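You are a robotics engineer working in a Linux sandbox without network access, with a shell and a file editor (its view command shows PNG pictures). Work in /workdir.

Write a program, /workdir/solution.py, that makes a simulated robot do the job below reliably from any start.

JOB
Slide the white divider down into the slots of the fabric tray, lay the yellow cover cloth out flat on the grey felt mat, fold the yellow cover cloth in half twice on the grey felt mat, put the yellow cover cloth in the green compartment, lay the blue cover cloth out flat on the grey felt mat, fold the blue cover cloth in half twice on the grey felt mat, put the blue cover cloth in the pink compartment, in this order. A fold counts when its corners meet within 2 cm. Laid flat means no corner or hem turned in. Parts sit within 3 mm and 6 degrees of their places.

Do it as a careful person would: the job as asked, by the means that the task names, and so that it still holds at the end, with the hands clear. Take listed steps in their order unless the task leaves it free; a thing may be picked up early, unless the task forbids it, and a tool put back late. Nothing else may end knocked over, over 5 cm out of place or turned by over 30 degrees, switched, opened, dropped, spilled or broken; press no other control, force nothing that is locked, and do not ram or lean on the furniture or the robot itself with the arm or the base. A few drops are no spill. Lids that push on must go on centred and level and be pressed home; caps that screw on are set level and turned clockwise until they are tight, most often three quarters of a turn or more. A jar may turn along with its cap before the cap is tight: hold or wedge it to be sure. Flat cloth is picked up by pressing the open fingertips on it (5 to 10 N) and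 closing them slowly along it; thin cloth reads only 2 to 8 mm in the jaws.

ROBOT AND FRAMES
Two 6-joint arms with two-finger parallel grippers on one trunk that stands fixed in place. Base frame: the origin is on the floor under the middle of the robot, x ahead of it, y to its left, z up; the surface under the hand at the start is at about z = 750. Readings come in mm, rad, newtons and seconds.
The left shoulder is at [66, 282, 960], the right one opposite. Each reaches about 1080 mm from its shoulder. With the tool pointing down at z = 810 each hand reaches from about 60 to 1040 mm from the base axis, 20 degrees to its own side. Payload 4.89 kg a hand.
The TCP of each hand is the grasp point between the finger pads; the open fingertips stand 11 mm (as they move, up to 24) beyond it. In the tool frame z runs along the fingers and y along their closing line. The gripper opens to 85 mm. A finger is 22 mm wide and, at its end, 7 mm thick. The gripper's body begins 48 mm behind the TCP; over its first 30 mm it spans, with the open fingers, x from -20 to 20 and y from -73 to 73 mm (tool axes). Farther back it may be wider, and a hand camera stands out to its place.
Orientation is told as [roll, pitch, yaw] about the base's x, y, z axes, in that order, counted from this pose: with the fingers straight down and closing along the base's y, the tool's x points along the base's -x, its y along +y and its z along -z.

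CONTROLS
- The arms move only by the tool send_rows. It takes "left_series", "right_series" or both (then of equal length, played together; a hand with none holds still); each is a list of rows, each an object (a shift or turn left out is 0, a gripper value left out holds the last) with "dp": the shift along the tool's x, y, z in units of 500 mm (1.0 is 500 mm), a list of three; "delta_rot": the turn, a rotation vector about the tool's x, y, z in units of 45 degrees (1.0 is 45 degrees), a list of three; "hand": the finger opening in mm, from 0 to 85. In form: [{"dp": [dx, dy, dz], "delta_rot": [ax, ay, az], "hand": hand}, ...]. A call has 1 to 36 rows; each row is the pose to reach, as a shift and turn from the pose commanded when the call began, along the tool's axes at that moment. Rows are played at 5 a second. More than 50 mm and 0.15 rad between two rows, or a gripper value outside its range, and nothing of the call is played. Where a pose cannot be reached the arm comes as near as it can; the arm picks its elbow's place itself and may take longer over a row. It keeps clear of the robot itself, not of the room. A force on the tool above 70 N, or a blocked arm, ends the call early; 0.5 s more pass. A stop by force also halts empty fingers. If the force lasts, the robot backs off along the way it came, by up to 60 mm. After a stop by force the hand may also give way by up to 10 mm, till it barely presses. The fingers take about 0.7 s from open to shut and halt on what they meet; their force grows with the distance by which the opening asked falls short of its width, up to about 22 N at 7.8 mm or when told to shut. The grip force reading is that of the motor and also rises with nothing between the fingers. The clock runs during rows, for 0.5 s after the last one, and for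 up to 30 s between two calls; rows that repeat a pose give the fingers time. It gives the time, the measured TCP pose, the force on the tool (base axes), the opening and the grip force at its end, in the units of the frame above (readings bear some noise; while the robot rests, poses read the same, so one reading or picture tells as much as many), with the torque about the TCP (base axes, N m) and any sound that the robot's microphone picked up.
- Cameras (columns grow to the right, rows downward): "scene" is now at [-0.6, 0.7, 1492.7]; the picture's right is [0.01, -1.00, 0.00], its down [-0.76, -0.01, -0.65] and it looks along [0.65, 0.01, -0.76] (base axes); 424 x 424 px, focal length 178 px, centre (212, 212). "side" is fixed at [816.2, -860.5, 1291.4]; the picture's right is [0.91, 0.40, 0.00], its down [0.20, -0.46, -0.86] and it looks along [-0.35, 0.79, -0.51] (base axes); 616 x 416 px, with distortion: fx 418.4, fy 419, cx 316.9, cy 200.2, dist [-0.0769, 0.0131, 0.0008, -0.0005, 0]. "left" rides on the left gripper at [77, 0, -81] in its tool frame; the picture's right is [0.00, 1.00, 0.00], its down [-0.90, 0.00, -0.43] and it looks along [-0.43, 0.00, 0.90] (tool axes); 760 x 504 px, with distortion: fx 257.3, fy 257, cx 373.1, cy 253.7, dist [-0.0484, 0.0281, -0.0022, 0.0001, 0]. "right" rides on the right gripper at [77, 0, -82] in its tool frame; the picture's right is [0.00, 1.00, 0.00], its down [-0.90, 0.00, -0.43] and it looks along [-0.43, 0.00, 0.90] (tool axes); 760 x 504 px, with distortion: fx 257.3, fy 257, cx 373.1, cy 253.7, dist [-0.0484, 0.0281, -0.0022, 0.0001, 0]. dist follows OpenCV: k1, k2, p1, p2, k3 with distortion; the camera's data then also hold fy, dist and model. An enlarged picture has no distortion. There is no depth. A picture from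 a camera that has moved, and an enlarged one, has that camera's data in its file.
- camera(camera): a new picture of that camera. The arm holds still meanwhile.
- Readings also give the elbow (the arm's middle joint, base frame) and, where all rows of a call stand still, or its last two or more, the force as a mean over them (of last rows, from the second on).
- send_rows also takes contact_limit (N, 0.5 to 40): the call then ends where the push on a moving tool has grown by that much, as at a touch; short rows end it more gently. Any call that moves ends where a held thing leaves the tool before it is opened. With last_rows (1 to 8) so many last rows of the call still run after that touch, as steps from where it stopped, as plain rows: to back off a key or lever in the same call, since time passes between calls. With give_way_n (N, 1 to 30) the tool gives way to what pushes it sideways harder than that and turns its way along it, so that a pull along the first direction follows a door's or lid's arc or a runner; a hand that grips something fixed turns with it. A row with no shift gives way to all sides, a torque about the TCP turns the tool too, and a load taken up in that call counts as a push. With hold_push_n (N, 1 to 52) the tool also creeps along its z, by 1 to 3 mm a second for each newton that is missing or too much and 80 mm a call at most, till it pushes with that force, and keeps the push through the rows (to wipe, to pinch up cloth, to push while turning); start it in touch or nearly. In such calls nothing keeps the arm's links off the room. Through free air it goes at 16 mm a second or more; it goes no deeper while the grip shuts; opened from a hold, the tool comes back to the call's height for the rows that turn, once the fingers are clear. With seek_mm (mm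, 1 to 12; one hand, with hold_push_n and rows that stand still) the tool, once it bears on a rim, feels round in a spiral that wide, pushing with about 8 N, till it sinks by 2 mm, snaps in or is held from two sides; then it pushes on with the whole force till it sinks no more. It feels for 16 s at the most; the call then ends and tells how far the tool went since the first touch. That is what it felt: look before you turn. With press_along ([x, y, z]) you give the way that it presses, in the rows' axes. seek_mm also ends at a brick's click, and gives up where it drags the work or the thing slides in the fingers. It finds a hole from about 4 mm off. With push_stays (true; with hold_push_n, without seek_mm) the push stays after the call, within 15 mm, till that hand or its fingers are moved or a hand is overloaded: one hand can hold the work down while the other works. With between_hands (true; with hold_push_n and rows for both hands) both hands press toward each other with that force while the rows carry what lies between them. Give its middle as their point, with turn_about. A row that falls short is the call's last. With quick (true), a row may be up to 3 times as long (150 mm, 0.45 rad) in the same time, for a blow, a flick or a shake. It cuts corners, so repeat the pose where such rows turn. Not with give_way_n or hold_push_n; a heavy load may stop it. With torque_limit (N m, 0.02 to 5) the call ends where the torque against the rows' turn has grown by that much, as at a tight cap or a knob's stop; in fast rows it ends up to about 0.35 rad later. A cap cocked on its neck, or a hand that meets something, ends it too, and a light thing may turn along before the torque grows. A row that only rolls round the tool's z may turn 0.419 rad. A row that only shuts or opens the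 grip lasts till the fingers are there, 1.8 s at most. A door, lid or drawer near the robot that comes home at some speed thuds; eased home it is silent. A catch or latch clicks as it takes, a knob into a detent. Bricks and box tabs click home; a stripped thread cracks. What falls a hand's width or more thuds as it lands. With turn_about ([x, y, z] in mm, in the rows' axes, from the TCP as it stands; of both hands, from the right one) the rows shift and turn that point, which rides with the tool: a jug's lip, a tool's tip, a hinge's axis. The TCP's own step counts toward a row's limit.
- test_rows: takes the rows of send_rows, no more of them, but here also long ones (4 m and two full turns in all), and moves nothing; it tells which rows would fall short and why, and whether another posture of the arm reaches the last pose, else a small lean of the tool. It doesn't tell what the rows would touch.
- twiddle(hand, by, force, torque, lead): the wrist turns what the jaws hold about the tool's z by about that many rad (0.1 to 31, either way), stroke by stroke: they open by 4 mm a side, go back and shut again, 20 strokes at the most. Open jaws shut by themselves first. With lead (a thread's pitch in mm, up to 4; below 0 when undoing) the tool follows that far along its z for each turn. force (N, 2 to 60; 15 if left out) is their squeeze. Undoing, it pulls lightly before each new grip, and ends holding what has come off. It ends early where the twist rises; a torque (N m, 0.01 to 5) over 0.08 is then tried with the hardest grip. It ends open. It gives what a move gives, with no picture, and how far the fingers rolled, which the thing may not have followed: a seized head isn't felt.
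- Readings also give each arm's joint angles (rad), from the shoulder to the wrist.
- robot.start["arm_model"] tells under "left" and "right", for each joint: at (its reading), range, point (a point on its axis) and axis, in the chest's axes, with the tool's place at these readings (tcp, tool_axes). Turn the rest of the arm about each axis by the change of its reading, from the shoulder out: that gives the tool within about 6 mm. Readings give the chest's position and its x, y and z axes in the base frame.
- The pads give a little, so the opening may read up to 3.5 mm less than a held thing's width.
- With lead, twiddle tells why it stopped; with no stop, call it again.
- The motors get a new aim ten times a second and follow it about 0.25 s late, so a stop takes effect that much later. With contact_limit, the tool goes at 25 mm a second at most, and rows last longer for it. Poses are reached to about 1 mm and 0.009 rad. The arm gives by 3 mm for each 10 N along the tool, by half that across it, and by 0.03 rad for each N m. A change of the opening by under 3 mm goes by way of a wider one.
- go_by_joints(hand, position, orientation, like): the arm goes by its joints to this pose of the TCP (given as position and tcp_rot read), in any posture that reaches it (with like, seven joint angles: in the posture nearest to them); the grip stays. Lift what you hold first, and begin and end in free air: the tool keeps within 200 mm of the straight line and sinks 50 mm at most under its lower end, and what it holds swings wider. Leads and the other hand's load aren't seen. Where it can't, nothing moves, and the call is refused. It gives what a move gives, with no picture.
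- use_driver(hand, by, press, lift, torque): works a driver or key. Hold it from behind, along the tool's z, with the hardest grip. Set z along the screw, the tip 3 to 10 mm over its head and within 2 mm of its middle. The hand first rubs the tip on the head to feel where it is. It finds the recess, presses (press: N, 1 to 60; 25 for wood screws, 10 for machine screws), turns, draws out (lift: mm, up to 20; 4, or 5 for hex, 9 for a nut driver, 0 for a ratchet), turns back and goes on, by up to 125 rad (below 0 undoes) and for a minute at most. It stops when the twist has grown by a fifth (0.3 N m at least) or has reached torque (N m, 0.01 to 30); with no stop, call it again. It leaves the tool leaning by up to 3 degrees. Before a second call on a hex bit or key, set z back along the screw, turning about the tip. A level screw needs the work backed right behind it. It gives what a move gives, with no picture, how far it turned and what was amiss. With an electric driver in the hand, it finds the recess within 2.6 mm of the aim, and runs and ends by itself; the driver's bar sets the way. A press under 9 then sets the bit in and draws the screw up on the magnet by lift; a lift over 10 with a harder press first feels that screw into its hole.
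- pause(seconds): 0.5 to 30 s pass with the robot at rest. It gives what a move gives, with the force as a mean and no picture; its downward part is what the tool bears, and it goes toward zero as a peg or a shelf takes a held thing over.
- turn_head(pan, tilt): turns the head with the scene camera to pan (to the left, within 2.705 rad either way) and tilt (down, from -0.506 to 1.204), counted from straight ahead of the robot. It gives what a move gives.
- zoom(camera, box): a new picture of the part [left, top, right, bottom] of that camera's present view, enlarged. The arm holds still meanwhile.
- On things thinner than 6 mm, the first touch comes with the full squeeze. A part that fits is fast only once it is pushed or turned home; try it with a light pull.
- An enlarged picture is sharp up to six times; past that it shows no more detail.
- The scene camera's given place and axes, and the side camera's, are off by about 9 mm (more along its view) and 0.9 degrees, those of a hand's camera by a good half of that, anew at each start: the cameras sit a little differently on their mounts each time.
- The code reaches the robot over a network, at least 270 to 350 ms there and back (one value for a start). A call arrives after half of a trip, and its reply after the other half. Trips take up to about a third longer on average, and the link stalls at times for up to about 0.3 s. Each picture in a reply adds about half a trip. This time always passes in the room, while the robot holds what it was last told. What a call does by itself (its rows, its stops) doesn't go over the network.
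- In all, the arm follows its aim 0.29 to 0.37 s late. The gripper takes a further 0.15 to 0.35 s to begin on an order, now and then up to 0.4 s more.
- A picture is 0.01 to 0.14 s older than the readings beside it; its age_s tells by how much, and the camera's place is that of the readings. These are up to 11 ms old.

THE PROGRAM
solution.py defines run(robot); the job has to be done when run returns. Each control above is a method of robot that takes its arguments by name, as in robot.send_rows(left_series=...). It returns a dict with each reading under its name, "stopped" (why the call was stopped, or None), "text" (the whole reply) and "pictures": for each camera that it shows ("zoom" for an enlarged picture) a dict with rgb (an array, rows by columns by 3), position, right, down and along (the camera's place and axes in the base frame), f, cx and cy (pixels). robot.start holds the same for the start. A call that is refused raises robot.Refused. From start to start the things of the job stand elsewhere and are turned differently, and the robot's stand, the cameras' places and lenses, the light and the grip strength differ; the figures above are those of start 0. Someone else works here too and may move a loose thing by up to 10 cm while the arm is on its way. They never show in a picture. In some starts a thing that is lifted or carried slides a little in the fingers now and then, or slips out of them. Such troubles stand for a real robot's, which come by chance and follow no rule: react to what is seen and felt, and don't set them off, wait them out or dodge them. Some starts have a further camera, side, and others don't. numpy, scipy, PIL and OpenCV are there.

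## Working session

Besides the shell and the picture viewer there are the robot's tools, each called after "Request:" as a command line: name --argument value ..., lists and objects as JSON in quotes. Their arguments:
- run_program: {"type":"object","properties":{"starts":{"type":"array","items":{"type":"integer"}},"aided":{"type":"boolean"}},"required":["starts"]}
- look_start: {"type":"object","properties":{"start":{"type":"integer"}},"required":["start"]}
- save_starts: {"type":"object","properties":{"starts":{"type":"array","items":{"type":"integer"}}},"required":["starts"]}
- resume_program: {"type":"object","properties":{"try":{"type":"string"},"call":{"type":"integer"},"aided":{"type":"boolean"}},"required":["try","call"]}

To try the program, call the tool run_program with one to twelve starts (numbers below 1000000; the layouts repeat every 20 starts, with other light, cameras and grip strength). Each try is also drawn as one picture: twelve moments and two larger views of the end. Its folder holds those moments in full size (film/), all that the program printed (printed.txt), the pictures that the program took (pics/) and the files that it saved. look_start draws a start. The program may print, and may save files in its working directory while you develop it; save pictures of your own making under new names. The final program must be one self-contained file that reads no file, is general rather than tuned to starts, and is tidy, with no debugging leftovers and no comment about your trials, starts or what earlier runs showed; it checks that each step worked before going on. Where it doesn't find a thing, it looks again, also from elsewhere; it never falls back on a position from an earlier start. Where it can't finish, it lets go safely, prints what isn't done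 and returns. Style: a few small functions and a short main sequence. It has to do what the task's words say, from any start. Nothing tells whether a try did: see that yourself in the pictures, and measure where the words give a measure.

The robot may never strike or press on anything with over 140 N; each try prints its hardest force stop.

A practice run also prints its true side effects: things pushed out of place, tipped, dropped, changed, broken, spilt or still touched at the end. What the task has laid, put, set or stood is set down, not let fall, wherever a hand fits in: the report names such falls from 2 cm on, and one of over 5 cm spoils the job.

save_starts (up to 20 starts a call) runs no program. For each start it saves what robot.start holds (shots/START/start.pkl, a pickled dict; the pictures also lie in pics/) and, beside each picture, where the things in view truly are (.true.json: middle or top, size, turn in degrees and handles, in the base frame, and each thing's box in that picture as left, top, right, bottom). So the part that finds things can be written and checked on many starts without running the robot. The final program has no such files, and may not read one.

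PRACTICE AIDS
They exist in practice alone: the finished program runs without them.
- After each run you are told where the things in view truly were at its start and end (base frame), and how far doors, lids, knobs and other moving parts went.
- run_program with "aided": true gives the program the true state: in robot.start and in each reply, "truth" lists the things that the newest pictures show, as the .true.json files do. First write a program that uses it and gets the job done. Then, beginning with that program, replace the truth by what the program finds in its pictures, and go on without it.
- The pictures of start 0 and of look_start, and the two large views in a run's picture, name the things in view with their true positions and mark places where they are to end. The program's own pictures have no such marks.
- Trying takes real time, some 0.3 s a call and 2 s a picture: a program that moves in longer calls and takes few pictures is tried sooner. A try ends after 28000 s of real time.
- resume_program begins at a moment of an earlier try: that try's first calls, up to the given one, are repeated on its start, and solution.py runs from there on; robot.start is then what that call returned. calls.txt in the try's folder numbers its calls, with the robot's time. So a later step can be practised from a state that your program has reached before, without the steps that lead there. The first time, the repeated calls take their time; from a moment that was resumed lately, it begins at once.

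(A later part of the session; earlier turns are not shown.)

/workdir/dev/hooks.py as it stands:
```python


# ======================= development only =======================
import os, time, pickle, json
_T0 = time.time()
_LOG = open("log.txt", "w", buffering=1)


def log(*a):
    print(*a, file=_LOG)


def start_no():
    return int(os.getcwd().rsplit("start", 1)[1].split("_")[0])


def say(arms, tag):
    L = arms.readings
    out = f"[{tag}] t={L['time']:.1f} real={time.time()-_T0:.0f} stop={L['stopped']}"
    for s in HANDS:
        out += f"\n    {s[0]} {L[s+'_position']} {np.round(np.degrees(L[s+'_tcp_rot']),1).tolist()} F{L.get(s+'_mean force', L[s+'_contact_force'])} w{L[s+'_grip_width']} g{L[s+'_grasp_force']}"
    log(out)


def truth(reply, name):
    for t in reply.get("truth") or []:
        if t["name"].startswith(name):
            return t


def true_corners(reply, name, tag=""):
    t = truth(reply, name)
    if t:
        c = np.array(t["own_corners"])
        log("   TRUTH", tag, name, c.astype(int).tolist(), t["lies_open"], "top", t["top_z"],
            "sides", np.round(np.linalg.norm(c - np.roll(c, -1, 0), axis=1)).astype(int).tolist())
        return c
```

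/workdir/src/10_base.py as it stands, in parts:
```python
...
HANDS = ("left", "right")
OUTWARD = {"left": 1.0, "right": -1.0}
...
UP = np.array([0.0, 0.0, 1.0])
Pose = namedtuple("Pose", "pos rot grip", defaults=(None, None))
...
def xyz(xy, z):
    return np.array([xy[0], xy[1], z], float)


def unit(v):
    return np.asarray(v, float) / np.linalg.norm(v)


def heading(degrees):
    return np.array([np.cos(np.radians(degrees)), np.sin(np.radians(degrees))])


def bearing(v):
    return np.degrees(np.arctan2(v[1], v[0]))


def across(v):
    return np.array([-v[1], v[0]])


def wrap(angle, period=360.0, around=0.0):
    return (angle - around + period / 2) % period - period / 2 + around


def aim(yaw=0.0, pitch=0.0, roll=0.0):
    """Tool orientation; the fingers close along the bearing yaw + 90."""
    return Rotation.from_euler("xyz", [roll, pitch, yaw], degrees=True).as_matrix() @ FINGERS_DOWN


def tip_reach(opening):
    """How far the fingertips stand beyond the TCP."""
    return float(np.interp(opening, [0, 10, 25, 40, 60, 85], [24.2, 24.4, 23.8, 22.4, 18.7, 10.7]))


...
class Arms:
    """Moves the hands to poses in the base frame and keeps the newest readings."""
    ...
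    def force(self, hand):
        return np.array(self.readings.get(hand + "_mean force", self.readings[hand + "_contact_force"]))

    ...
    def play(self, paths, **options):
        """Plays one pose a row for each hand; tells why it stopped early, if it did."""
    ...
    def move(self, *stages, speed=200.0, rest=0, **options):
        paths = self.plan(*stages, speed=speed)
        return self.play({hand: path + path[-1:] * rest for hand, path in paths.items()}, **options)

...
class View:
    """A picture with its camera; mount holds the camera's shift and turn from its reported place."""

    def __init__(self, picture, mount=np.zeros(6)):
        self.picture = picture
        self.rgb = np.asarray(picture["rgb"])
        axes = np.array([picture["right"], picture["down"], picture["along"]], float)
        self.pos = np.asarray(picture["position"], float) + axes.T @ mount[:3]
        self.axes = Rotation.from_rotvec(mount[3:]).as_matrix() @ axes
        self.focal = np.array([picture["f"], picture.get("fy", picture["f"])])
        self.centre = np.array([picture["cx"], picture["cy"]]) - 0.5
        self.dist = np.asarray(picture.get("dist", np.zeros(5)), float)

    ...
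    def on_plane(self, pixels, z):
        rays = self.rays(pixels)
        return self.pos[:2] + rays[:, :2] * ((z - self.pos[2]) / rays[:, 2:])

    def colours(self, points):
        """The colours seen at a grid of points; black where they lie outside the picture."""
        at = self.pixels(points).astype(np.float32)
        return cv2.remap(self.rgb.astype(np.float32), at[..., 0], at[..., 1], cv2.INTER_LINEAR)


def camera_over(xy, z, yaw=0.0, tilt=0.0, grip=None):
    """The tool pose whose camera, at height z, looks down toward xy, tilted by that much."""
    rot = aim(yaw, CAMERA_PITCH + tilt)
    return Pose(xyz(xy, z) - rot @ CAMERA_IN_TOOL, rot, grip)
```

```bash
cd /workdir && cat > src/20_vision.py <<'EOF'


class Plan:
    """A picture resampled onto the level plane z, in hue (degrees), saturation and brightness."""

    def __init__(self, view, box, step=1.0):
        self.box, self.step = box, step
        rows, columns = (np.arange(-side / 2, side / 2 + step / 2, step) for side in box.size)
        self.first = np.array([rows[0], columns[0]])
        grid = box.point(np.stack(np.meshgrid(rows, columns, indexing="ij"), -1))
        self.rgb = view.colours(np.dstack([grid, np.full(grid.shape[:2], box.z)]))
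        self.hue, self.sat, self.val = cv2.split(cv2.cvtColor(self.rgb / 255, cv2.COLOR_RGB2HSV))

    def places(self, cells):
        """Base x, y of cells given as (column, row)."""
        return self.box.point(self.first + self.step * np.asarray(cells, float)[..., ::-1])

    def mask(self, colour):
        return ((np.abs(wrap(self.hue - colour.hue)) < colour.spread) & (self.val > 0.06)
                & (self.sat > colour.palest) & (self.sat < colour.deepest))

    def outlines(self, mask, closing=0.0, opening=0.0):
        """The outlines of a mask's patches in the base frame, anticlockwise, the largest first."""
        mask = mask.astype(np.uint8)
        for operation, size in ((cv2.MORPH_CLOSE, closing), (cv2.MORPH_OPEN, opening)):
            cells = int(size / self.step) | 1
            mask = cv2.morphologyEx(mask, operation, cv2.getStructuringElement(cv2.MORPH_ELLIPSE, (cells, cells)))
        contours, _ = cv2.findContours(mask, cv2.RETR_EXTERNAL, cv2.CHAIN_APPROX_NONE)
        found = [self.places(contour[:, 0]) for contour in contours if len(contour) > 20]
        return sorted((o if area(o) > 0 else o[::-1] for o in found), key=area, reverse=True)


class Box(namedtuple("Box", "centre size yaw z")):
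    """A level rectangle; its first side lies along the bearing yaw."""

    @classmethod
    def around(cls, points, z):
        centre, size, yaw = cv2.minAreaRect(np.asarray(points, np.float32))
        if size[0] < size[1]:
            size, yaw = size[::-1], yaw + 90
        return cls(np.array(centre), np.array(size), wrap(yaw, 180), z)

    @property
    def axes(self):
        return np.array([heading(self.yaw), heading(self.yaw + 90)])

    def point(self, local):
        return self.centre + np.asarray(local, float) @ self.axes

    def local(self, points):
        return (np.asarray(points, float) - self.centre) @ self.axes.T

    def outside(self, points):
        """How far points lie outside the nearest side (negative inside)."""
        return np.max(np.abs(self.local(points)) - np.asarray(self.size) / 2, axis=-1)

    def sized(self, *size):
        return self._replace(size=np.array(size, float))


def area(outline):
    x, y = np.transpose(outline)
    return (x @ np.roll(y, -1) - y @ np.roll(x, -1)) / 2


def best_box(plan, masks, size, closing=0.0, tolerance=0.15):
    """The patch that is most like a rectangle of that size, or None."""
    best, least = None, tolerance
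    for mask in masks:
        for outline in plan.outlines(mask, closing, opening=6)[:6]:
            box = Box.around(outline, plan.box.z)
            misfit = max(np.abs(box.size / size - 1).max(), 0.5 * abs(area(outline) / np.prod(size) - 1))
            if misfit < least:
                best, least = box, misfit
    return best


def steps_along(view, starts, outward, z, reach, shade):
    """Where shade(colours) rises most steeply on lines through starts; also by how much."""
    offsets = np.arange(-reach, reach + 0.1, 0.25)
    lines = starts[:, None] + offsets[:, None] * outward
    colours = view.colours(np.dstack([lines, np.full(lines.shape[:2], z)]))
    slope = gaussian_filter1d(shade(colours), 4.0, axis=1, order=1, mode="nearest")
    peak = np.maximum(slope - 0.6 * slope.max(1, keepdims=True), 0)
    peak *= np.abs(offsets - offsets[slope.argmax(1)][:, None]) < 3
    seen = (colours.sum(2).min(1) > 0) & (peak.sum(1) > 0)
    found = starts + (peak @ offsets / np.maximum(peak.sum(1), 1e-9))[:, None] * outward
    return found[seen], slope.max(1)[seen]


# ---------------------------------------------------------------- the mat and the cameras' mounts

def find_mat(view):
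    plan = Plan(view, TABLE, step=4.0)
    smooth = cv2.GaussianBlur(plan.val, (0, 0), 1.0)
    masks = ((smooth < level) & (smooth > 0.4 * level) & (plan.sat < 0.3) for level in np.arange(0.2, 0.8, 0.04))
    mat = best_box(plan, masks, MAT_SIZE)
    return mat and mat._replace(yaw=wrap(mat.yaw, 90))


def mat_edge_pixels(view, mat, reach):
    pixels = []
    for side in range(4):
        outward = heading(mat.yaw + 90 * side)
        starts = mat.centre + outward * mat.size[side % 2] / 2 + np.outer(np.linspace(-170, 170, 35), across(outward))
        points, rise = steps_along(view, starts, outward, mat.z, reach, lambda rgb: rgb.min(2))
        pixels += list(view.pixels(np.c_[points, np.full(len(points), mat.z)])[rise > 1.0])
    return np.reshape(pixels, (-1, 2))


def fit_mount(pictures, mat):
    """The camera's mount and the mat's place that make the mat's edges agree in all pictures."""
    def unpack(p):
        return p[:6], Box(p[6:8], p[8:10], p[10], p[11])

    def misfit(p, edges):
        mount, box = unpack(p)
        gaps = [box.outside(View(picture, mount).on_plane(pixels, box.z))
                for picture, pixels in zip(pictures, edges) if len(pixels)]
        return np.concatenate(gaps + [mount[:3] / 20, mount[3:] / 0.04])

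    p = np.r_[np.zeros(6), mat.centre, MAT_SIZE, mat.yaw, mat.z]
    for reach, scale in ((30, 5.0), (12, 1.0), (5, 0.4)):
        mount, mat = unpack(p)
        edges = [mat_edge_pixels(View(picture, mount), mat, reach) for picture in pictures]
        fit = least_squares(misfit, p, args=(edges,), loss="cauchy", f_scale=scale, x_scale="jac")
        p = fit.x
    return *unpack(p), np.sum(np.abs(fit.fun) < 0.7)
EOF
python3 - <<'EOF'
s=open('/workdir/src/10_base.py').read()
s=s.replace('''    def __init__(self, picture, mount=np.zeros(6)):
        self.picture = picture
        self.rgb = np.asarray(picture["rgb"])
''','''    def __init__(self, picture, mount=np.zeros(6), gains=np.ones(3)):
        self.rgb, self.gains = np.asarray(picture["rgb"]), np.float32(gains)
''').replace('''        return cv2.remap(self.rgb.astype(np.float32), at[..., 0], at[..., 1], cv2.INTER_LINEAR)
''','''        return cv2.remap(self.rgb.astype(np.float32), at[..., 0], at[..., 1], cv2.INTER_LINEAR) * self.gains
''')
open('/workdir/src/10_base.py','w').write(s)
EOF
cat > dev/t_cal.py <<'EOF'
exec(open('src/10_base.py').read()); exec(open('src/20_vision.py').read())
TABLE=Box(np.array([650.,0]),np.array([800.,1400]),0,750); MAT_SIZE=np.array([380.,380])
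import pickle,time
np.set_printoptions(linewidth=200,suppress=True,precision=2)
for i in range(20):
    s=pickle.load(open(f'shots/{i}/start.pkl','rb'))
    print(i,find_mat(View(s['pictures']['scene'])))
for k in (2,4,8,11,14,16):
    d=pickle.load(open(f'runs/006_start{k}/data.pkl','rb'))
    s=pickle.load(open(f'shots/{k}/start.pkl','rb')); mat=find_mat(View(s['pictures']['scene']))
    for h in HANDS:
      for sel in ([0,1,2,3,4],[0,1,2,3],[1,2,3]):
        t=time.time()
        m,b,n=fit_mount([d[f'{h}{i}']['pic'] for i in sel],mat)
        print(k,h,len(sel),m[:3],np.degrees(m[3:]),b.centre,b.size,"%.2f %.2f"%(b.yaw,b.z),n,"%.1fs"%(time.time()-t))
EOF
python3 dev/t_cal.py
```

```text
0 Box(centre=array([632., -28.]), size=array([388., 384.]), yaw=0.0, z=750)
1 Box(centre=array([635.95, -21.48]), size=array([384.51, 377.19]), yaw=-0.8814010620117188, z=750)
2 Box(centre=array([628.,  -4.]), size=array([384., 380.]), yaw=0.0, z=750)
3 Box(centre=array([630.11,  10.43]), size=array([387.99, 375.8 ]), yaw=-1.3639297485351562, z=750)
4 Box(centre=array([613.76, -37.02]), size=array([399.66, 372.94]), yaw=-0.734527587890625, z=750)
5 Box(centre=array([605.58, -19.1 ]), size=array([377.63, 368.75]), yaw=-1.5911407470703125, z=750)
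6 Box(centre=array([612.21, -21.62]), size=array([381.26, 368.83]), yaw=0.6820604205131531, z=750)
7 Box(centre=array([638., -24.]), size=array([400., 376.]), yaw=0.0, z=750)
8 Box(centre=array([628., -12.]), size=array([376., 372.]), yaw=0.0, z=750)
9 Box(centre=array([634., -34.]), size=array([420., 384.]), yaw=0.0, z=750)
10 Box(centre=array([634.,  -6.]), size=array([388., 376.]), yaw=0.0, z=750)
11 Box(centre=array([628., -24.]), size=array([376., 372.]), yaw=0.0, z=750)
12 Box(centre=array([624., -44.]), size=array([408., 388.]), yaw=0.0, z=750)
13 Box(centre=array([621.56,  -7.75]), size=array([389.45, 371.48]), yaw=-0.8550949096679688, z=750)
14 Box(centre=array([632., -28.]), size=array([392., 372.]), yaw=0.0, z=750)
15 Box(centre=array([634.99, -23.81]), size=array([399.55, 386.67]), yaw=-0.7440567016601562, z=750)
16 Box(centre=array([613.77, -11.45]), size=array([380.83, 371.95]), yaw=-0.9710235595703125, z=750)
17 Box(centre=array([618.,  -2.]), size=array([388., 376.]), yaw=0.0, z=750)
18 Box(centre=array([630.,  -8.]), size=array([400., 384.]), yaw=0.0, z=750)
19 Box(centre=array([621.6 , -34.15]), size=array([394.04, 373.81]), yaw=-1.1232986450195312, z=750)
2 left 5 [  0.13   8.1  -10.77] [0.38 0.29 0.54] [625.81 -14.8 ] [380.31 380.5 ] 0.20 753.41 492 0.2s
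2 left 4 [ 0.3   8.21 -9.64] [0.36 0.33 0.57] [625.67 -15.01] [379.   379.33] 0.22 753.36 387 0.2s
2 left 3 [  1.46   2.37 145.41] [-1.44 -0.77  6.43] [628.9  -14.36] [177.48 166.15] 7.23 765.71 86 0.2s
2 right 5 [-2.95 -4.24  8.31] [ 0.5  -0.06 -0.08] [625.07 -14.95] [378.29 378.46] 0.03 752.60 540 0.2s
2 right 4 [-3.04 -4.22  8.09] [ 0.52 -0.04 -0.13] [625.3  -15.02] [378.42 378.56] -0.03 752.70 426 0.1s
2 right 3 [-2.97 -4.16  8.55] [ 0.52 -0.01 -0.2 ] [625.4  -14.92] [377.78 377.93] -0.10 752.74 296 0.1s
4 left 5 [-4.85  7.    9.92] [ 0.14  0.22 -2.29] [626.84 -32.41] [343.53 386.23] -2.22 775.01 362 0.3s
4 left 4 [-10.81   1.41  35.49] [ 0.09 -0.15 -1.3 ] [621.73 -35.98] [339.64 381.22] -1.18 753.61 291 0.4s
4 left 3 [-22.5    1.18   2.02] [ 0.85 -0.25 -0.11] [596.84 -53.67] [350.37 366.37] -0.50 754.06 74 0.2s
4 right 5 [4.09 2.59 2.13] [-0.11  0.48  0.29] [625.66 -35.02] [377.85 417.44] 0.15 752.61 401 0.2s
4 right 4 [ 3.3   3.82 55.49] [-0.12  0.36  0.21] [626.15 -31.27] [309.17 353.75] 0.05 754.87 287 0.2s
4 right 3 [  6.26 -15.04 273.73] [  0.38 -10.99 -98.4 ] [617.04   6.97] [3.16e+01 7.21e+10] -95.29 764.80 9 0.9s
8 left 5 [-6.77 -2.01  1.25] [-0.34  0.06  0.02] [625.84 -14.59] [377.37 377.73] -0.04 753.37 562 0.1s
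8 left 4 [-6.54 -2.15  0.59] [-0.33  0.09 -0.03] [625.8  -14.49] [378.41 378.81] -0.09 753.15 455 0.1s
8 left 3 [-6.58 -2.18  4.12] [-0.34  0.07  0.05] [625.81 -14.6 ] [373.38 373.66] -0.01 753.57 343 0.1s
8 right 5 [-4.29 -1.04  7.49] [0.25 0.59 0.15] [625.35 -14.98] [378.21 378.59] -0.21 753.27 505 0.1s
8 right 4 [-4.59 -1.07  7.31] [0.25 0.55 0.14] [625.37 -15.02] [378.51 378.93] -0.22 753.21 395 0.1s
8 right 3 [-4.19 -1.45 11.83] [0.26 0.62 0.12] [625.57 -15.11] [372.91 373.07] -0.24 753.00 279 0.1s
11 left 5 [1.78 4.03 8.09] [ 0.02  0.46 -0.07] [625.26 -14.79] [377.6  378.08] 0.17 754.11 481 0.1s
11 left 4 [2.03 3.89 6.59] [ 0.05  0.46 -0.05] [625.46 -14.59] [379.28 379.74] 0.20 754.16 378 0.1s
11 left 3 [1.76 4.   5.45] [0.08 0.43 0.04] [625.34 -14.83] [380.64 381.08] 0.30 754.29 278 0.1s
11 right 5 [ 1.08  2.3  -9.77] [-0.14 -0.43 -0.08] [625.11 -32.97] [376.11 414.38] -0.08 751.91 427 0.2s
11 right 4 [  1.32   1.9  -12.42] [-0.15 -0.44 -0.05] [624.76 -32.87] [380.71 418.58] -0.05 750.77 325 0.2s
11 right 3 [-6.22 -3.49 -0.02] [-0.    0.02  0.04] [775.13 -59.78] [  0.2  259.32] -9.33 516.97 6 0.4s
14 left 5 [-1.33  2.62  4.33] [-0.22  0.04  0.28] [625.31 -14.83] [380.06 380.2 ] -0.08 751.84 499 0.2s
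14 left 4 [-1.69  2.45  4.82] [-0.21  0.03  0.17] [625.13 -14.9 ] [379.72 379.94] -0.18 751.57 386 0.1s
14 left 3 [-0.83  2.16  8.77] [-0.26  0.12 -0.02] [625.47 -14.41] [373.97 374.  ] -0.39 751.99 285 0.2s
14 right 5 [-0.46 -3.03  1.84] [ 0.37 -0.14  0.03] [624.59 -15.41] [379.12 379.4 ] -0.25 752.42 473 0.2s
14 right 4 [-0.49 -2.98  4.4 ] [ 0.33 -0.1  -0.05] [631.27 -15.94] [364.6  378.12] -0.31 751.17 201 0.1s
14 right 3 [-0.34 -3.65 -0.39] [ 0.38 -0.12 -0.08] [624.41 -14.84] [384.15 385.75] -0.37 750.54 230 0.1s
16 left 5 [ 0.83 -1.12  6.36] [0.37 0.41 0.13] [625.51 -14.92] [379.11 379.48] -0.02 752.82 534 0.2s
16 left 4 [ 1.18 -1.16  6.25] [0.39 0.43 0.19] [625.63 -14.88] [379.32 379.77] 0.04 752.73 421 0.1s
16 left 3 [ 0.92 -1.44  9.88] [0.36 0.36 0.11] [625.91 -14.55] [374.9 375.2] -0.01 752.43 318 0.1s
16 right 5 [-1.59 -2.17  4.92] [ 0.12 -0.5  -0.23] [624.48 -15.27] [379.21 379.25] -0.05 752.27 521 0.2s
16 right 4 [-1.42 -2.12  4.98] [ 0.13 -0.48 -0.24] [624.52 -15.24] [378.95 379.01] -0.07 752.40 412 0.1s
16 right 3 [-1.57 -2.11  3.58] [ 0.13 -0.52 -0.18] [624.4  -15.24] [380.56 380.75] -0.00 752.51 294 0.1s
```

```bash
cd /workdir && python3 - <<'EOF'
s=open('/workdir/src/20_vision.py').read()
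a=s.index("def mat_edge_pixels"); 
s=s[:a]+'''def first_brightening(rgb):
    level = gaussian_filter1d(rgb.min(2), 4.0, axis=1)
    return np.maximum.accumulate(np.minimum(level / (level[:, :16].mean(1, keepdims=True) + 1), 1.35), axis=1)


def brightening(rgb):
    return rgb.min(2) / (rgb.min(2)[:, :8].mean(1, keepdims=True) + 1)


def mat_edge_pixels(view, mat, reach, shade):
    pixels = []
    for side in range(4):
        outward = heading(mat.yaw + 90 * side)
        starts = mat.centre + outward * mat.size[side % 2] / 2 + np.outer(np.linspace(-170, 170, 35), across(outward))
        points, rise = steps_along(view, starts, outward, mat.z, reach, shade)
        pixels += list(view.pixels(np.c_[points, np.full(len(points), mat.z)])[rise > 0.012])
    return np.reshape(pixels, (-1, 2))


def fit_mount(pictures, mat):
    """The camera's mount and the mat's place that make the mat's edges agree in all pictures."""
    def unpack(p):
        return p[:6], Box(p[6:8], p[8:10], p[10], p[11])

    def misfit(p, edges):
        mount, box = unpack(p)
        gaps = [box.outside(View(picture, mount).on_plane(pixels, box.z))
                for picture, pixels in zip(pictures, edges) if len(pixels)]
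        priors = np.r_[mount[:3] / 30, mount[3:] / 0.06, (box.size - MAT_SIZE) / 4, (box.z - TABLE.z) / 30]
        return np.concatenate(gaps + [np.repeat(priors, 12) / 3])

    p = np.r_[np.zeros(6), mat.centre, MAT_SIZE, mat.yaw, mat.z]
    for reach, shade, scale in ((45, first_brightening, 8.0), (20, first_brightening, 2.0),
                                (8, brightening, 0.8), (4, brightening, 0.4)):
        mount, mat = unpack(p)
        edges = [mat_edge_pixels(View(picture, mount), mat, reach, shade) for picture in pictures]
        p = least_squares(misfit, p, args=(edges,), loss="cauchy", f_scale=scale, x_scale="jac").x
    agreeing = np.sum(np.abs(misfit(p, edges)[:sum(map(len, edges))]) < 0.8) / len(pictures)
    return *unpack(p), agreeing
'''
open('/workdir/src/20_vision.py','w').write(s)
s=open('/workdir/dev/t_cal.py').read()
s=s.replace("    print(i,find","    (i,find").replace("([0,1,2,3,4],[0,1,2,3],[1,2,3])","([0,1,2,3,4],[0,1,2,3])")
open('/workdir/dev/t_cal.py','w').write(s)
EOF
python3 dev/t_cal.py
```

```text
2 left 5 [  0.14   8.12 -10.77] [0.38 0.29 0.54] [625.81 -14.8 ] [380.22 380.41] 0.19 753.49 98.2 0.3s
2 left 4 [  0.33   8.19 -10.05] [0.37 0.33 0.57] [625.7  -14.96] [379.45 379.75] 0.22 753.42 95.5 0.3s
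2 right 5 [-2.97 -4.23  8.02] [ 0.5  -0.06 -0.08] [625.06 -14.95] [378.68 378.86] 0.03 752.58 104.6 0.3s
2 right 4 [-3.03 -4.23  7.74] [ 0.52 -0.03 -0.13] [625.3  -15.04] [378.83 378.97] -0.02 752.72 102.75 0.2s
4 left 5 [-7.02  5.48  3.97] [ 0.1  -0.16  0.09] [626.24 -14.63] [379.69 379.99] 0.20 752.79 99.2 0.3s
4 left 4 [-6.63  5.76  5.  ] [ 0.07 -0.1   0.15] [626.16 -14.86] [378.48 378.94] 0.23 752.79 96.25 0.2s
4 right 5 [ 5.26  3.29 16.89] [0.07 0.65 2.1 ] [627.73 -36.98] [336.26 374.07] 1.85 770.91 63.6 0.4s
4 right 4 [ 3.31  3.86 54.76] [-0.13  0.37  0.19] [626.17 -31.36] [309.78 354.33] 0.03 755.12 70.75 0.3s
8 left 5 [-6.77 -1.97  0.87] [-0.34  0.06  0.02] [625.83 -14.59] [377.96 378.32] -0.04 753.30 114.4 0.2s
8 left 4 [-6.6  -2.15  0.42] [-0.33  0.09 -0.04] [625.81 -14.48] [378.73 379.1 ] -0.09 753.07 114.5 0.2s
8 right 5 [-4.26 -1.22  7.35] [0.27 0.59 0.16] [625.27 -34.57] [378.17 417.75] -0.19 753.41 84.8 0.3s
8 right 4 [-4.5  -1.21  6.85] [0.28 0.57 0.17] [625.35 -34.6 ] [378.73 418.29] -0.18 753.43 82.25 0.3s
11 left 5 [1.84 4.02 7.8 ] [ 0.03  0.46 -0.07] [625.27 -14.79] [378.12 378.59] 0.17 753.99 95.8 0.3s
11 left 4 [2.07 3.9  6.61] [ 0.05  0.46 -0.04] [625.45 -14.61] [379.32 379.81] 0.20 754.10 93.5 0.2s
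11 right 5 [-0.29  3.5  22.05] [-0.08 -0.46 -0.72] [626.2  -34.25] [322.34 360.99] -0.67 763.82 63.2 0.5s
11 right 4 [ 1.65  3.17 42.41] [-0.12 -0.41  0.29] [625.98 -29.88] [310.04 353.17] 0.29 755.38 71.0 0.3s
14 left 5 [-1.29  2.66  4.31] [-0.23  0.05  0.29] [625.31 -14.82] [380.02 380.15] -0.08 751.90 100.0 0.3s
14 left 4 [-1.65  2.44  4.75] [-0.21  0.03  0.18] [625.13 -14.89] [379.8  380.02] -0.17 751.58 96.0 0.2s
14 right 5 [-0.41 -2.98  2.98] [ 0.36 -0.13  0.01] [624.54 -34.87] [378.05 417.17] -0.27 752.19 84.4 0.3s
14 right 4 [ 0.69 -1.89 43.59] [ 0.41 -0.15  0.36] [624.64 -31.43] [315.1  359.07] 0.11 762.35 75.5 0.3s
16 left 5 [ 0.86 -1.12  6.27] [0.37 0.41 0.13] [625.51 -14.92] [379.27 379.64] -0.02 752.78 107.0 0.3s
16 left 4 [ 1.15 -1.15  6.13] [0.39 0.43 0.18] [625.65 -14.86] [379.49 379.93] 0.04 752.71 106.0 0.2s
16 right 5 [-1.62 -2.17  4.84] [ 0.12 -0.51 -0.23] [624.48 -15.27] [379.35 379.39] -0.05 752.24 101.8 0.2s
16 right 4 [-1.46 -2.13  4.78] [ 0.13 -0.48 -0.24] [624.52 -15.25] [379.24 379.29] -0.07 752.36 99.5 0.2s
```

```bash
cd /workdir && python3 - <<'EOF'
s=open('/workdir/src/20_vision.py').read()
a=s.index("def first_brightening"); b=s.index("def brightening")
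s=s[:a]+'''def first_change(rgb):
    smooth = gaussian_filter1d(rgb, 4.0, axis=1)
    change = np.abs(smooth / (smooth[:, :16].mean(1, keepdims=True) + 1) - 1).max(2)
    return np.maximum.accumulate(np.clip(change, 0.12, 0.4), axis=1)


'''+s[b:]
s=s.replace("first_brightening","first_change").replace("((45, first_change, 8.0), (20, first_change, 2.0),\n                                (8, brightening, 0.8)","((45, first_change, 8.0), (16, first_change, 3.0),\n                                (10, brightening, 1.0)")
s=s.replace("(box.size - MAT_SIZE) / 4, (box.z","(box.z").replace("Box(p[6:8], p[8:10], p[10], p[11])","Box(p[6:8], MAT_SIZE, p[8], p[9])").replace("mat.centre, MAT_SIZE, mat.yaw, mat.z]","mat.centre, mat.yaw, mat.z]")
open('/workdir/src/20_vision.py','w').write(s)
EOF
python3 dev/t_cal.py
```

```text
2 left 5 [  0.11   8.08 -10.5 ] [0.38 0.29 0.52] [625.82 -14.79] [380. 380.] 0.18 753.47 98.4 0.3s
2 left 4 [  0.27   8.14 -10.43] [0.37 0.31 0.54] [625.8  -14.84] [380. 380.] 0.20 753.45 96.0 0.2s
2 right 5 [-3.01 -4.2   7.04] [ 0.51 -0.06 -0.08] [625.07 -14.94] [380. 380.] 0.02 752.57 104.6 0.2s
2 right 4 [-3.03 -4.27  6.87] [ 0.53 -0.03 -0.12] [625.31 -15.07] [380. 380.] -0.01 752.67 102.75 0.2s
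4 left 5 [-7.18  5.44  3.86] [ 0.11 -0.19  0.09] [626.26 -14.58] [380. 380.] 0.20 752.73 98.6 0.3s
4 left 4 [-6.72  5.65  3.95] [ 0.09 -0.13  0.13] [626.33 -14.67] [380. 380.] 0.23 752.77 96.0 0.2s
4 right 5 [3.88 2.92 0.51] [-0.12  0.44  0.33] [625.7  -15.34] [380. 380.] 0.17 752.59 93.6 0.3s
4 right 4 [3.28 2.78 0.61] [-0.1   0.39  0.29] [625.88 -15.5 ] [380. 380.] 0.13 752.55 90.0 0.2s
8 left 5 [-6.91 -1.93 -0.52] [-0.33  0.05 -0.02] [625.88 -14.56] [380. 380.] -0.07 753.20 113.8 0.2s
8 left 4 [-6.68 -2.23 -0.32] [-0.31  0.07 -0.04] [625.87 -14.38] [380. 380.] -0.09 752.92 114.75 0.2s
8 right 5 [-4.15 -1.04  6.38] [0.27 0.61 0.18] [625.38 -14.98] [380. 380.] -0.19 753.08 100.4 0.3s
8 right 4 [-4.47 -1.29  6.44] [0.29 0.58 0.15] [625.45 -15.14] [380. 380.] -0.22 752.98 97.5 0.2s
11 left 5 [1.96 4.05 6.37] [ 0.04  0.48 -0.06] [625.26 -14.76] [380. 380.] 0.20 754.11 94.6 0.3s
11 left 4 [1.86 3.68 6.18] [ 0.08  0.42 -0.08] [625.56 -14.41] [380. 380.] 0.20 754.13 93.5 0.2s
11 right 5 [  1.1    2.67 -12.57] [-0.17 -0.44 -0.09] [625.09 -13.92] [380. 380.] -0.09 751.55 95.4 0.3s
11 right 4 [  1.25   2.21 -11.98] [-0.17 -0.43 -0.08] [624.94 -14.04] [380. 380.] -0.09 750.95 90.75 0.3s
14 left 5 [-1.24  2.68  4.34] [-0.23  0.05  0.3 ] [625.31 -14.81] [380. 380.] -0.07 751.95 99.4 0.3s
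14 left 4 [-1.53  2.46  4.6 ] [-0.22  0.04  0.21] [625.18 -14.82] [380. 380.] -0.15 751.68 96.75 0.2s
14 right 5 [-0.59 -3.05  1.44] [ 0.38 -0.15  0.04] [624.6  -15.37] [380. 380.] -0.24 752.19 92.4 0.3s
14 right 4 [-0.4  -3.22  1.49] [ 0.38 -0.14  0.06] [624.48 -15.4 ] [380. 380.] -0.22 752.07 87.75 0.2s
16 left 5 [ 0.76 -1.13  5.72] [0.38 0.4  0.1 ] [625.53 -14.91] [380. 380.] -0.05 752.88 107.0 0.3s
16 left 4 [ 0.92 -1.27  5.89] [0.4  0.39 0.13] [625.72 -14.75] [380. 380.] 0.00 752.69 105.75 0.2s
16 right 5 [-1.62 -2.16  4.34] [ 0.13 -0.51 -0.22] [624.48 -15.27] [380. 380.] -0.04 752.23 101.2 0.2s
16 right 4 [-1.5  -2.17  4.22] [ 0.14 -0.49 -0.23] [624.54 -15.28] [380. 380.] -0.05 752.31 99.0 0.2s
```

```bash
cd /workdir && cat > dev/exp.py <<'EOF'

MZ = 754.0
PARK = {h: Pose(np.array([600., OUTWARD[h] * 340, 1000]), aim(), 30) for h in HANDS}

def pinch(a, spots, z, w=30, push=7):
    """spots: hand -> (xy, closing bearing)"""
    rots = {h: aim(wrap(b - 90, 180, 0)) for h, (xy, b) in spots.items()}
    a.move({h: Pose(xyz(xy, z + 90), rots[h], w) for h, (xy, b) in spots.items()})
    a.move({h: Pose(xyz(xy, z + tip_reach(w) + 2)) for h, (xy, b) in spots.items()}, speed=120)
    ws = [w] * 3 + list(np.arange(w - 8, 0, -8)) + [0, 0]
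    a.play({h: [a.commanded[h]._replace(grip=x) for x in ws] for h in spots}, hold_push_n=push)
    say(a, "pinch")

def release(a, hands, w=30):
    a.move({h: Pose(None, None, w) for h in hands}, rest=3)
    a.move({h: Pose(a.commanded[h].pos + 70 * UP) for h in hands}, speed=120)

def look(a, name, tag):
    a.move({"left": PARK["left"], "right": camera_over((670, -15), 1100, 0, 10, 85)})
    r = a.robot.zoom(camera="right", box=[160, 20, 590, 305])
    say(a, tag)
    return true_corners(r, name, tag)

def spot(c, i, mode, toward=None, d=21):
    e1, e2 = unit((c[(i + 1) % 4] - c[i])[:2]), unit((c[i - 1] - c[i])[:2])
    if mode == "bis":
        return c[i, :2] + unit(e1 + e2) * d, bearing(e1 + e2)
    if abs(e1 @ toward) < abs(e2 @ toward): e1, e2 = e2, e1
    return c[i, :2] + e1 * (d - 2) + e2 * 13, bearing(e1)

def run(robot):
    a = Arms(robot)
    k = start_no()
    name = "blue"
    a.move(PARK)
    pinch(a, {"left": ((803, 368), 90), "right": ((793, 201), 68)}, 750)
    a.move({h: Pose(a.commanded[h].pos + 130 * UP, None, 0) for h in HANDS})
    sgn = [1, -1][k % 2]           # drag direction along x
    L = 250
    half = 108
    xs = 625 - sgn * 180
    rots = {h: aim(-sgn * OUTWARD[h] * -45) for h in HANDS}
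    rots = {h: aim(-sgn * OUTWARD[h] * 45) for h in HANDS}
    a.move({h: Pose(np.array([700., -15 + OUTWARD[h] * 90, 1060]), None, 0) for h in HANDS},
           {h: Pose(np.array([xs, -15 + OUTWARD[h] * half, 1060]), rots[h], 0) for h in HANDS}, rest=6)
    say(a, "hang"); true_corners(robot.zoom(camera="scene", box=[150, 130, 270, 270]), name, "hang")
    for i in range(4):
        half += 4
        a.move({h: Pose(np.array([xs, -15 + OUTWARD[h] * half, 1060])) for h in HANDS}, rest=3)
        say(a, f"half {half}")
        if abs(a.force("left")[1] - a.force("right")[1]) > 2.0: break
    true_corners(robot.zoom(camera="scene", box=[150, 130, 270, 270]), name, "hang")
    half -= 3
    xf = 625 + sgn * 112
    top, low = MZ + 24 + L, MZ + 24 + 4
    ts = np.linspace(0, 1, 22)
    a.move({h: Pose(np.array([xs, -15 + OUTWARD[h] * half, top + 5])) for h in HANDS})
    a.play({h: [Pose(np.array([xs + (xf - xs) * t, -15 + OUTWARD[h] * half, top + (low - top) * t]), rots[h]) for t in ts] for h in HANDS})
    release(a, HANDS)
    c = look(a, name, "flat")
    # first fold
    mode = ["bis", "edge"][(k // 2) % 2]
    lean = [0, 40, 0][k // 4]
    d = [21, 21, 15][k // 4]; w = [30, 30, 24][k // 4]
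    order = np.argsort(c[:, 0]); near = sorted(order[:2], key=lambda i: -c[i, 1]); far = sorted(order[2:], key=lambda i: -c[i, 1])
    src, dst = far, near
    u = unit((c[dst].mean(0) - c[src].mean(0))[:2])
    spots = {h: spot(c, i, mode, u, d) for h, i in zip(HANDS, src)}
    ends = {h: spot(c, i, mode, u, d)[0] + u * 5 for h, i in zip(HANDS, dst)}
    pinch(a, spots, MZ, w)
    def arc(p0, p1, r0, height):
        path = []
        for t in np.linspace(0, 1, 19)[1:]:
            s = (1 - np.cos(np.pi * t)) / 2
            tipp = xyz(p0 + (p1 - p0) * s, MZ + 3 + 4 * t + height * np.sin(np.pi * t))
            r = Rotation.from_rotvec(np.r_[across(unit(p1 - p0)), 0] * np.radians(lean) * s).as_matrix() @ r0
            path.append(Pose(tipp - r[:, 2] * 24 + UP * 11 * np.sin(np.radians(lean) * s), r, 0))
        return path
    a.play({h: arc(spots[h][0], ends[h], a.commanded[h].rot, 85) for h in HANDS})
    say(a, "folded"); true_corners(robot.zoom(camera="scene", box=[160, 180, 260, 260]), name, "held")
    release(a, HANDS, 24)
    c2 = look(a, name, "fold1")
    log("GAP1", [np.round(c2[i] - c2[j], 0).tolist() for i, j in zip(src, dst)])
    # second fold, one hand
    la, lb = (c2[src[0]] + c2[dst[0]])[:2] / 2, (c2[src[1]] + c2[dst[1]])[:2] / 2
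    v = unit(lb - la)
    p0, p1 = la - u * 58 + v * (d - 3), lb - u * 58 - v * (d - 8)
    pinch(a, {"left": (p0, bearing(v))}, MZ + 2, w + 4)
    a.move({"right": PARK["right"]})
    a.play({"left": arc(p0, p1, a.commanded["left"].rot, 85)})
    say(a, "folded"); true_corners(robot.zoom(camera="scene", box=[160, 180, 260, 260]), name, "held")
    release(a, ["left"], 24)
    c3 = look(a, name, "fold2")
    log("GAP2", np.round(c3 - c3.mean(0)).tolist())
EOF
python3 - <<'EOF'
s=open('/workdir/dev/exp.py').read()
s=s.replace('''    pinch(a, {"left": (p0, bearing(v))}, MZ + 2, w + 4)
    a.move({"right": PARK["right"]})
''','''    a.move({"right": PARK["right"]})
    pinch(a, {"left": (p0, bearing(v))}, MZ + 2, w + 4)
''')
open('/workdir/dev/exp.py','w').write(s)
EOF
cat src/10_base.py dev/hooks.py dev/exp.py > solution.py
```

```text
(no output)
```

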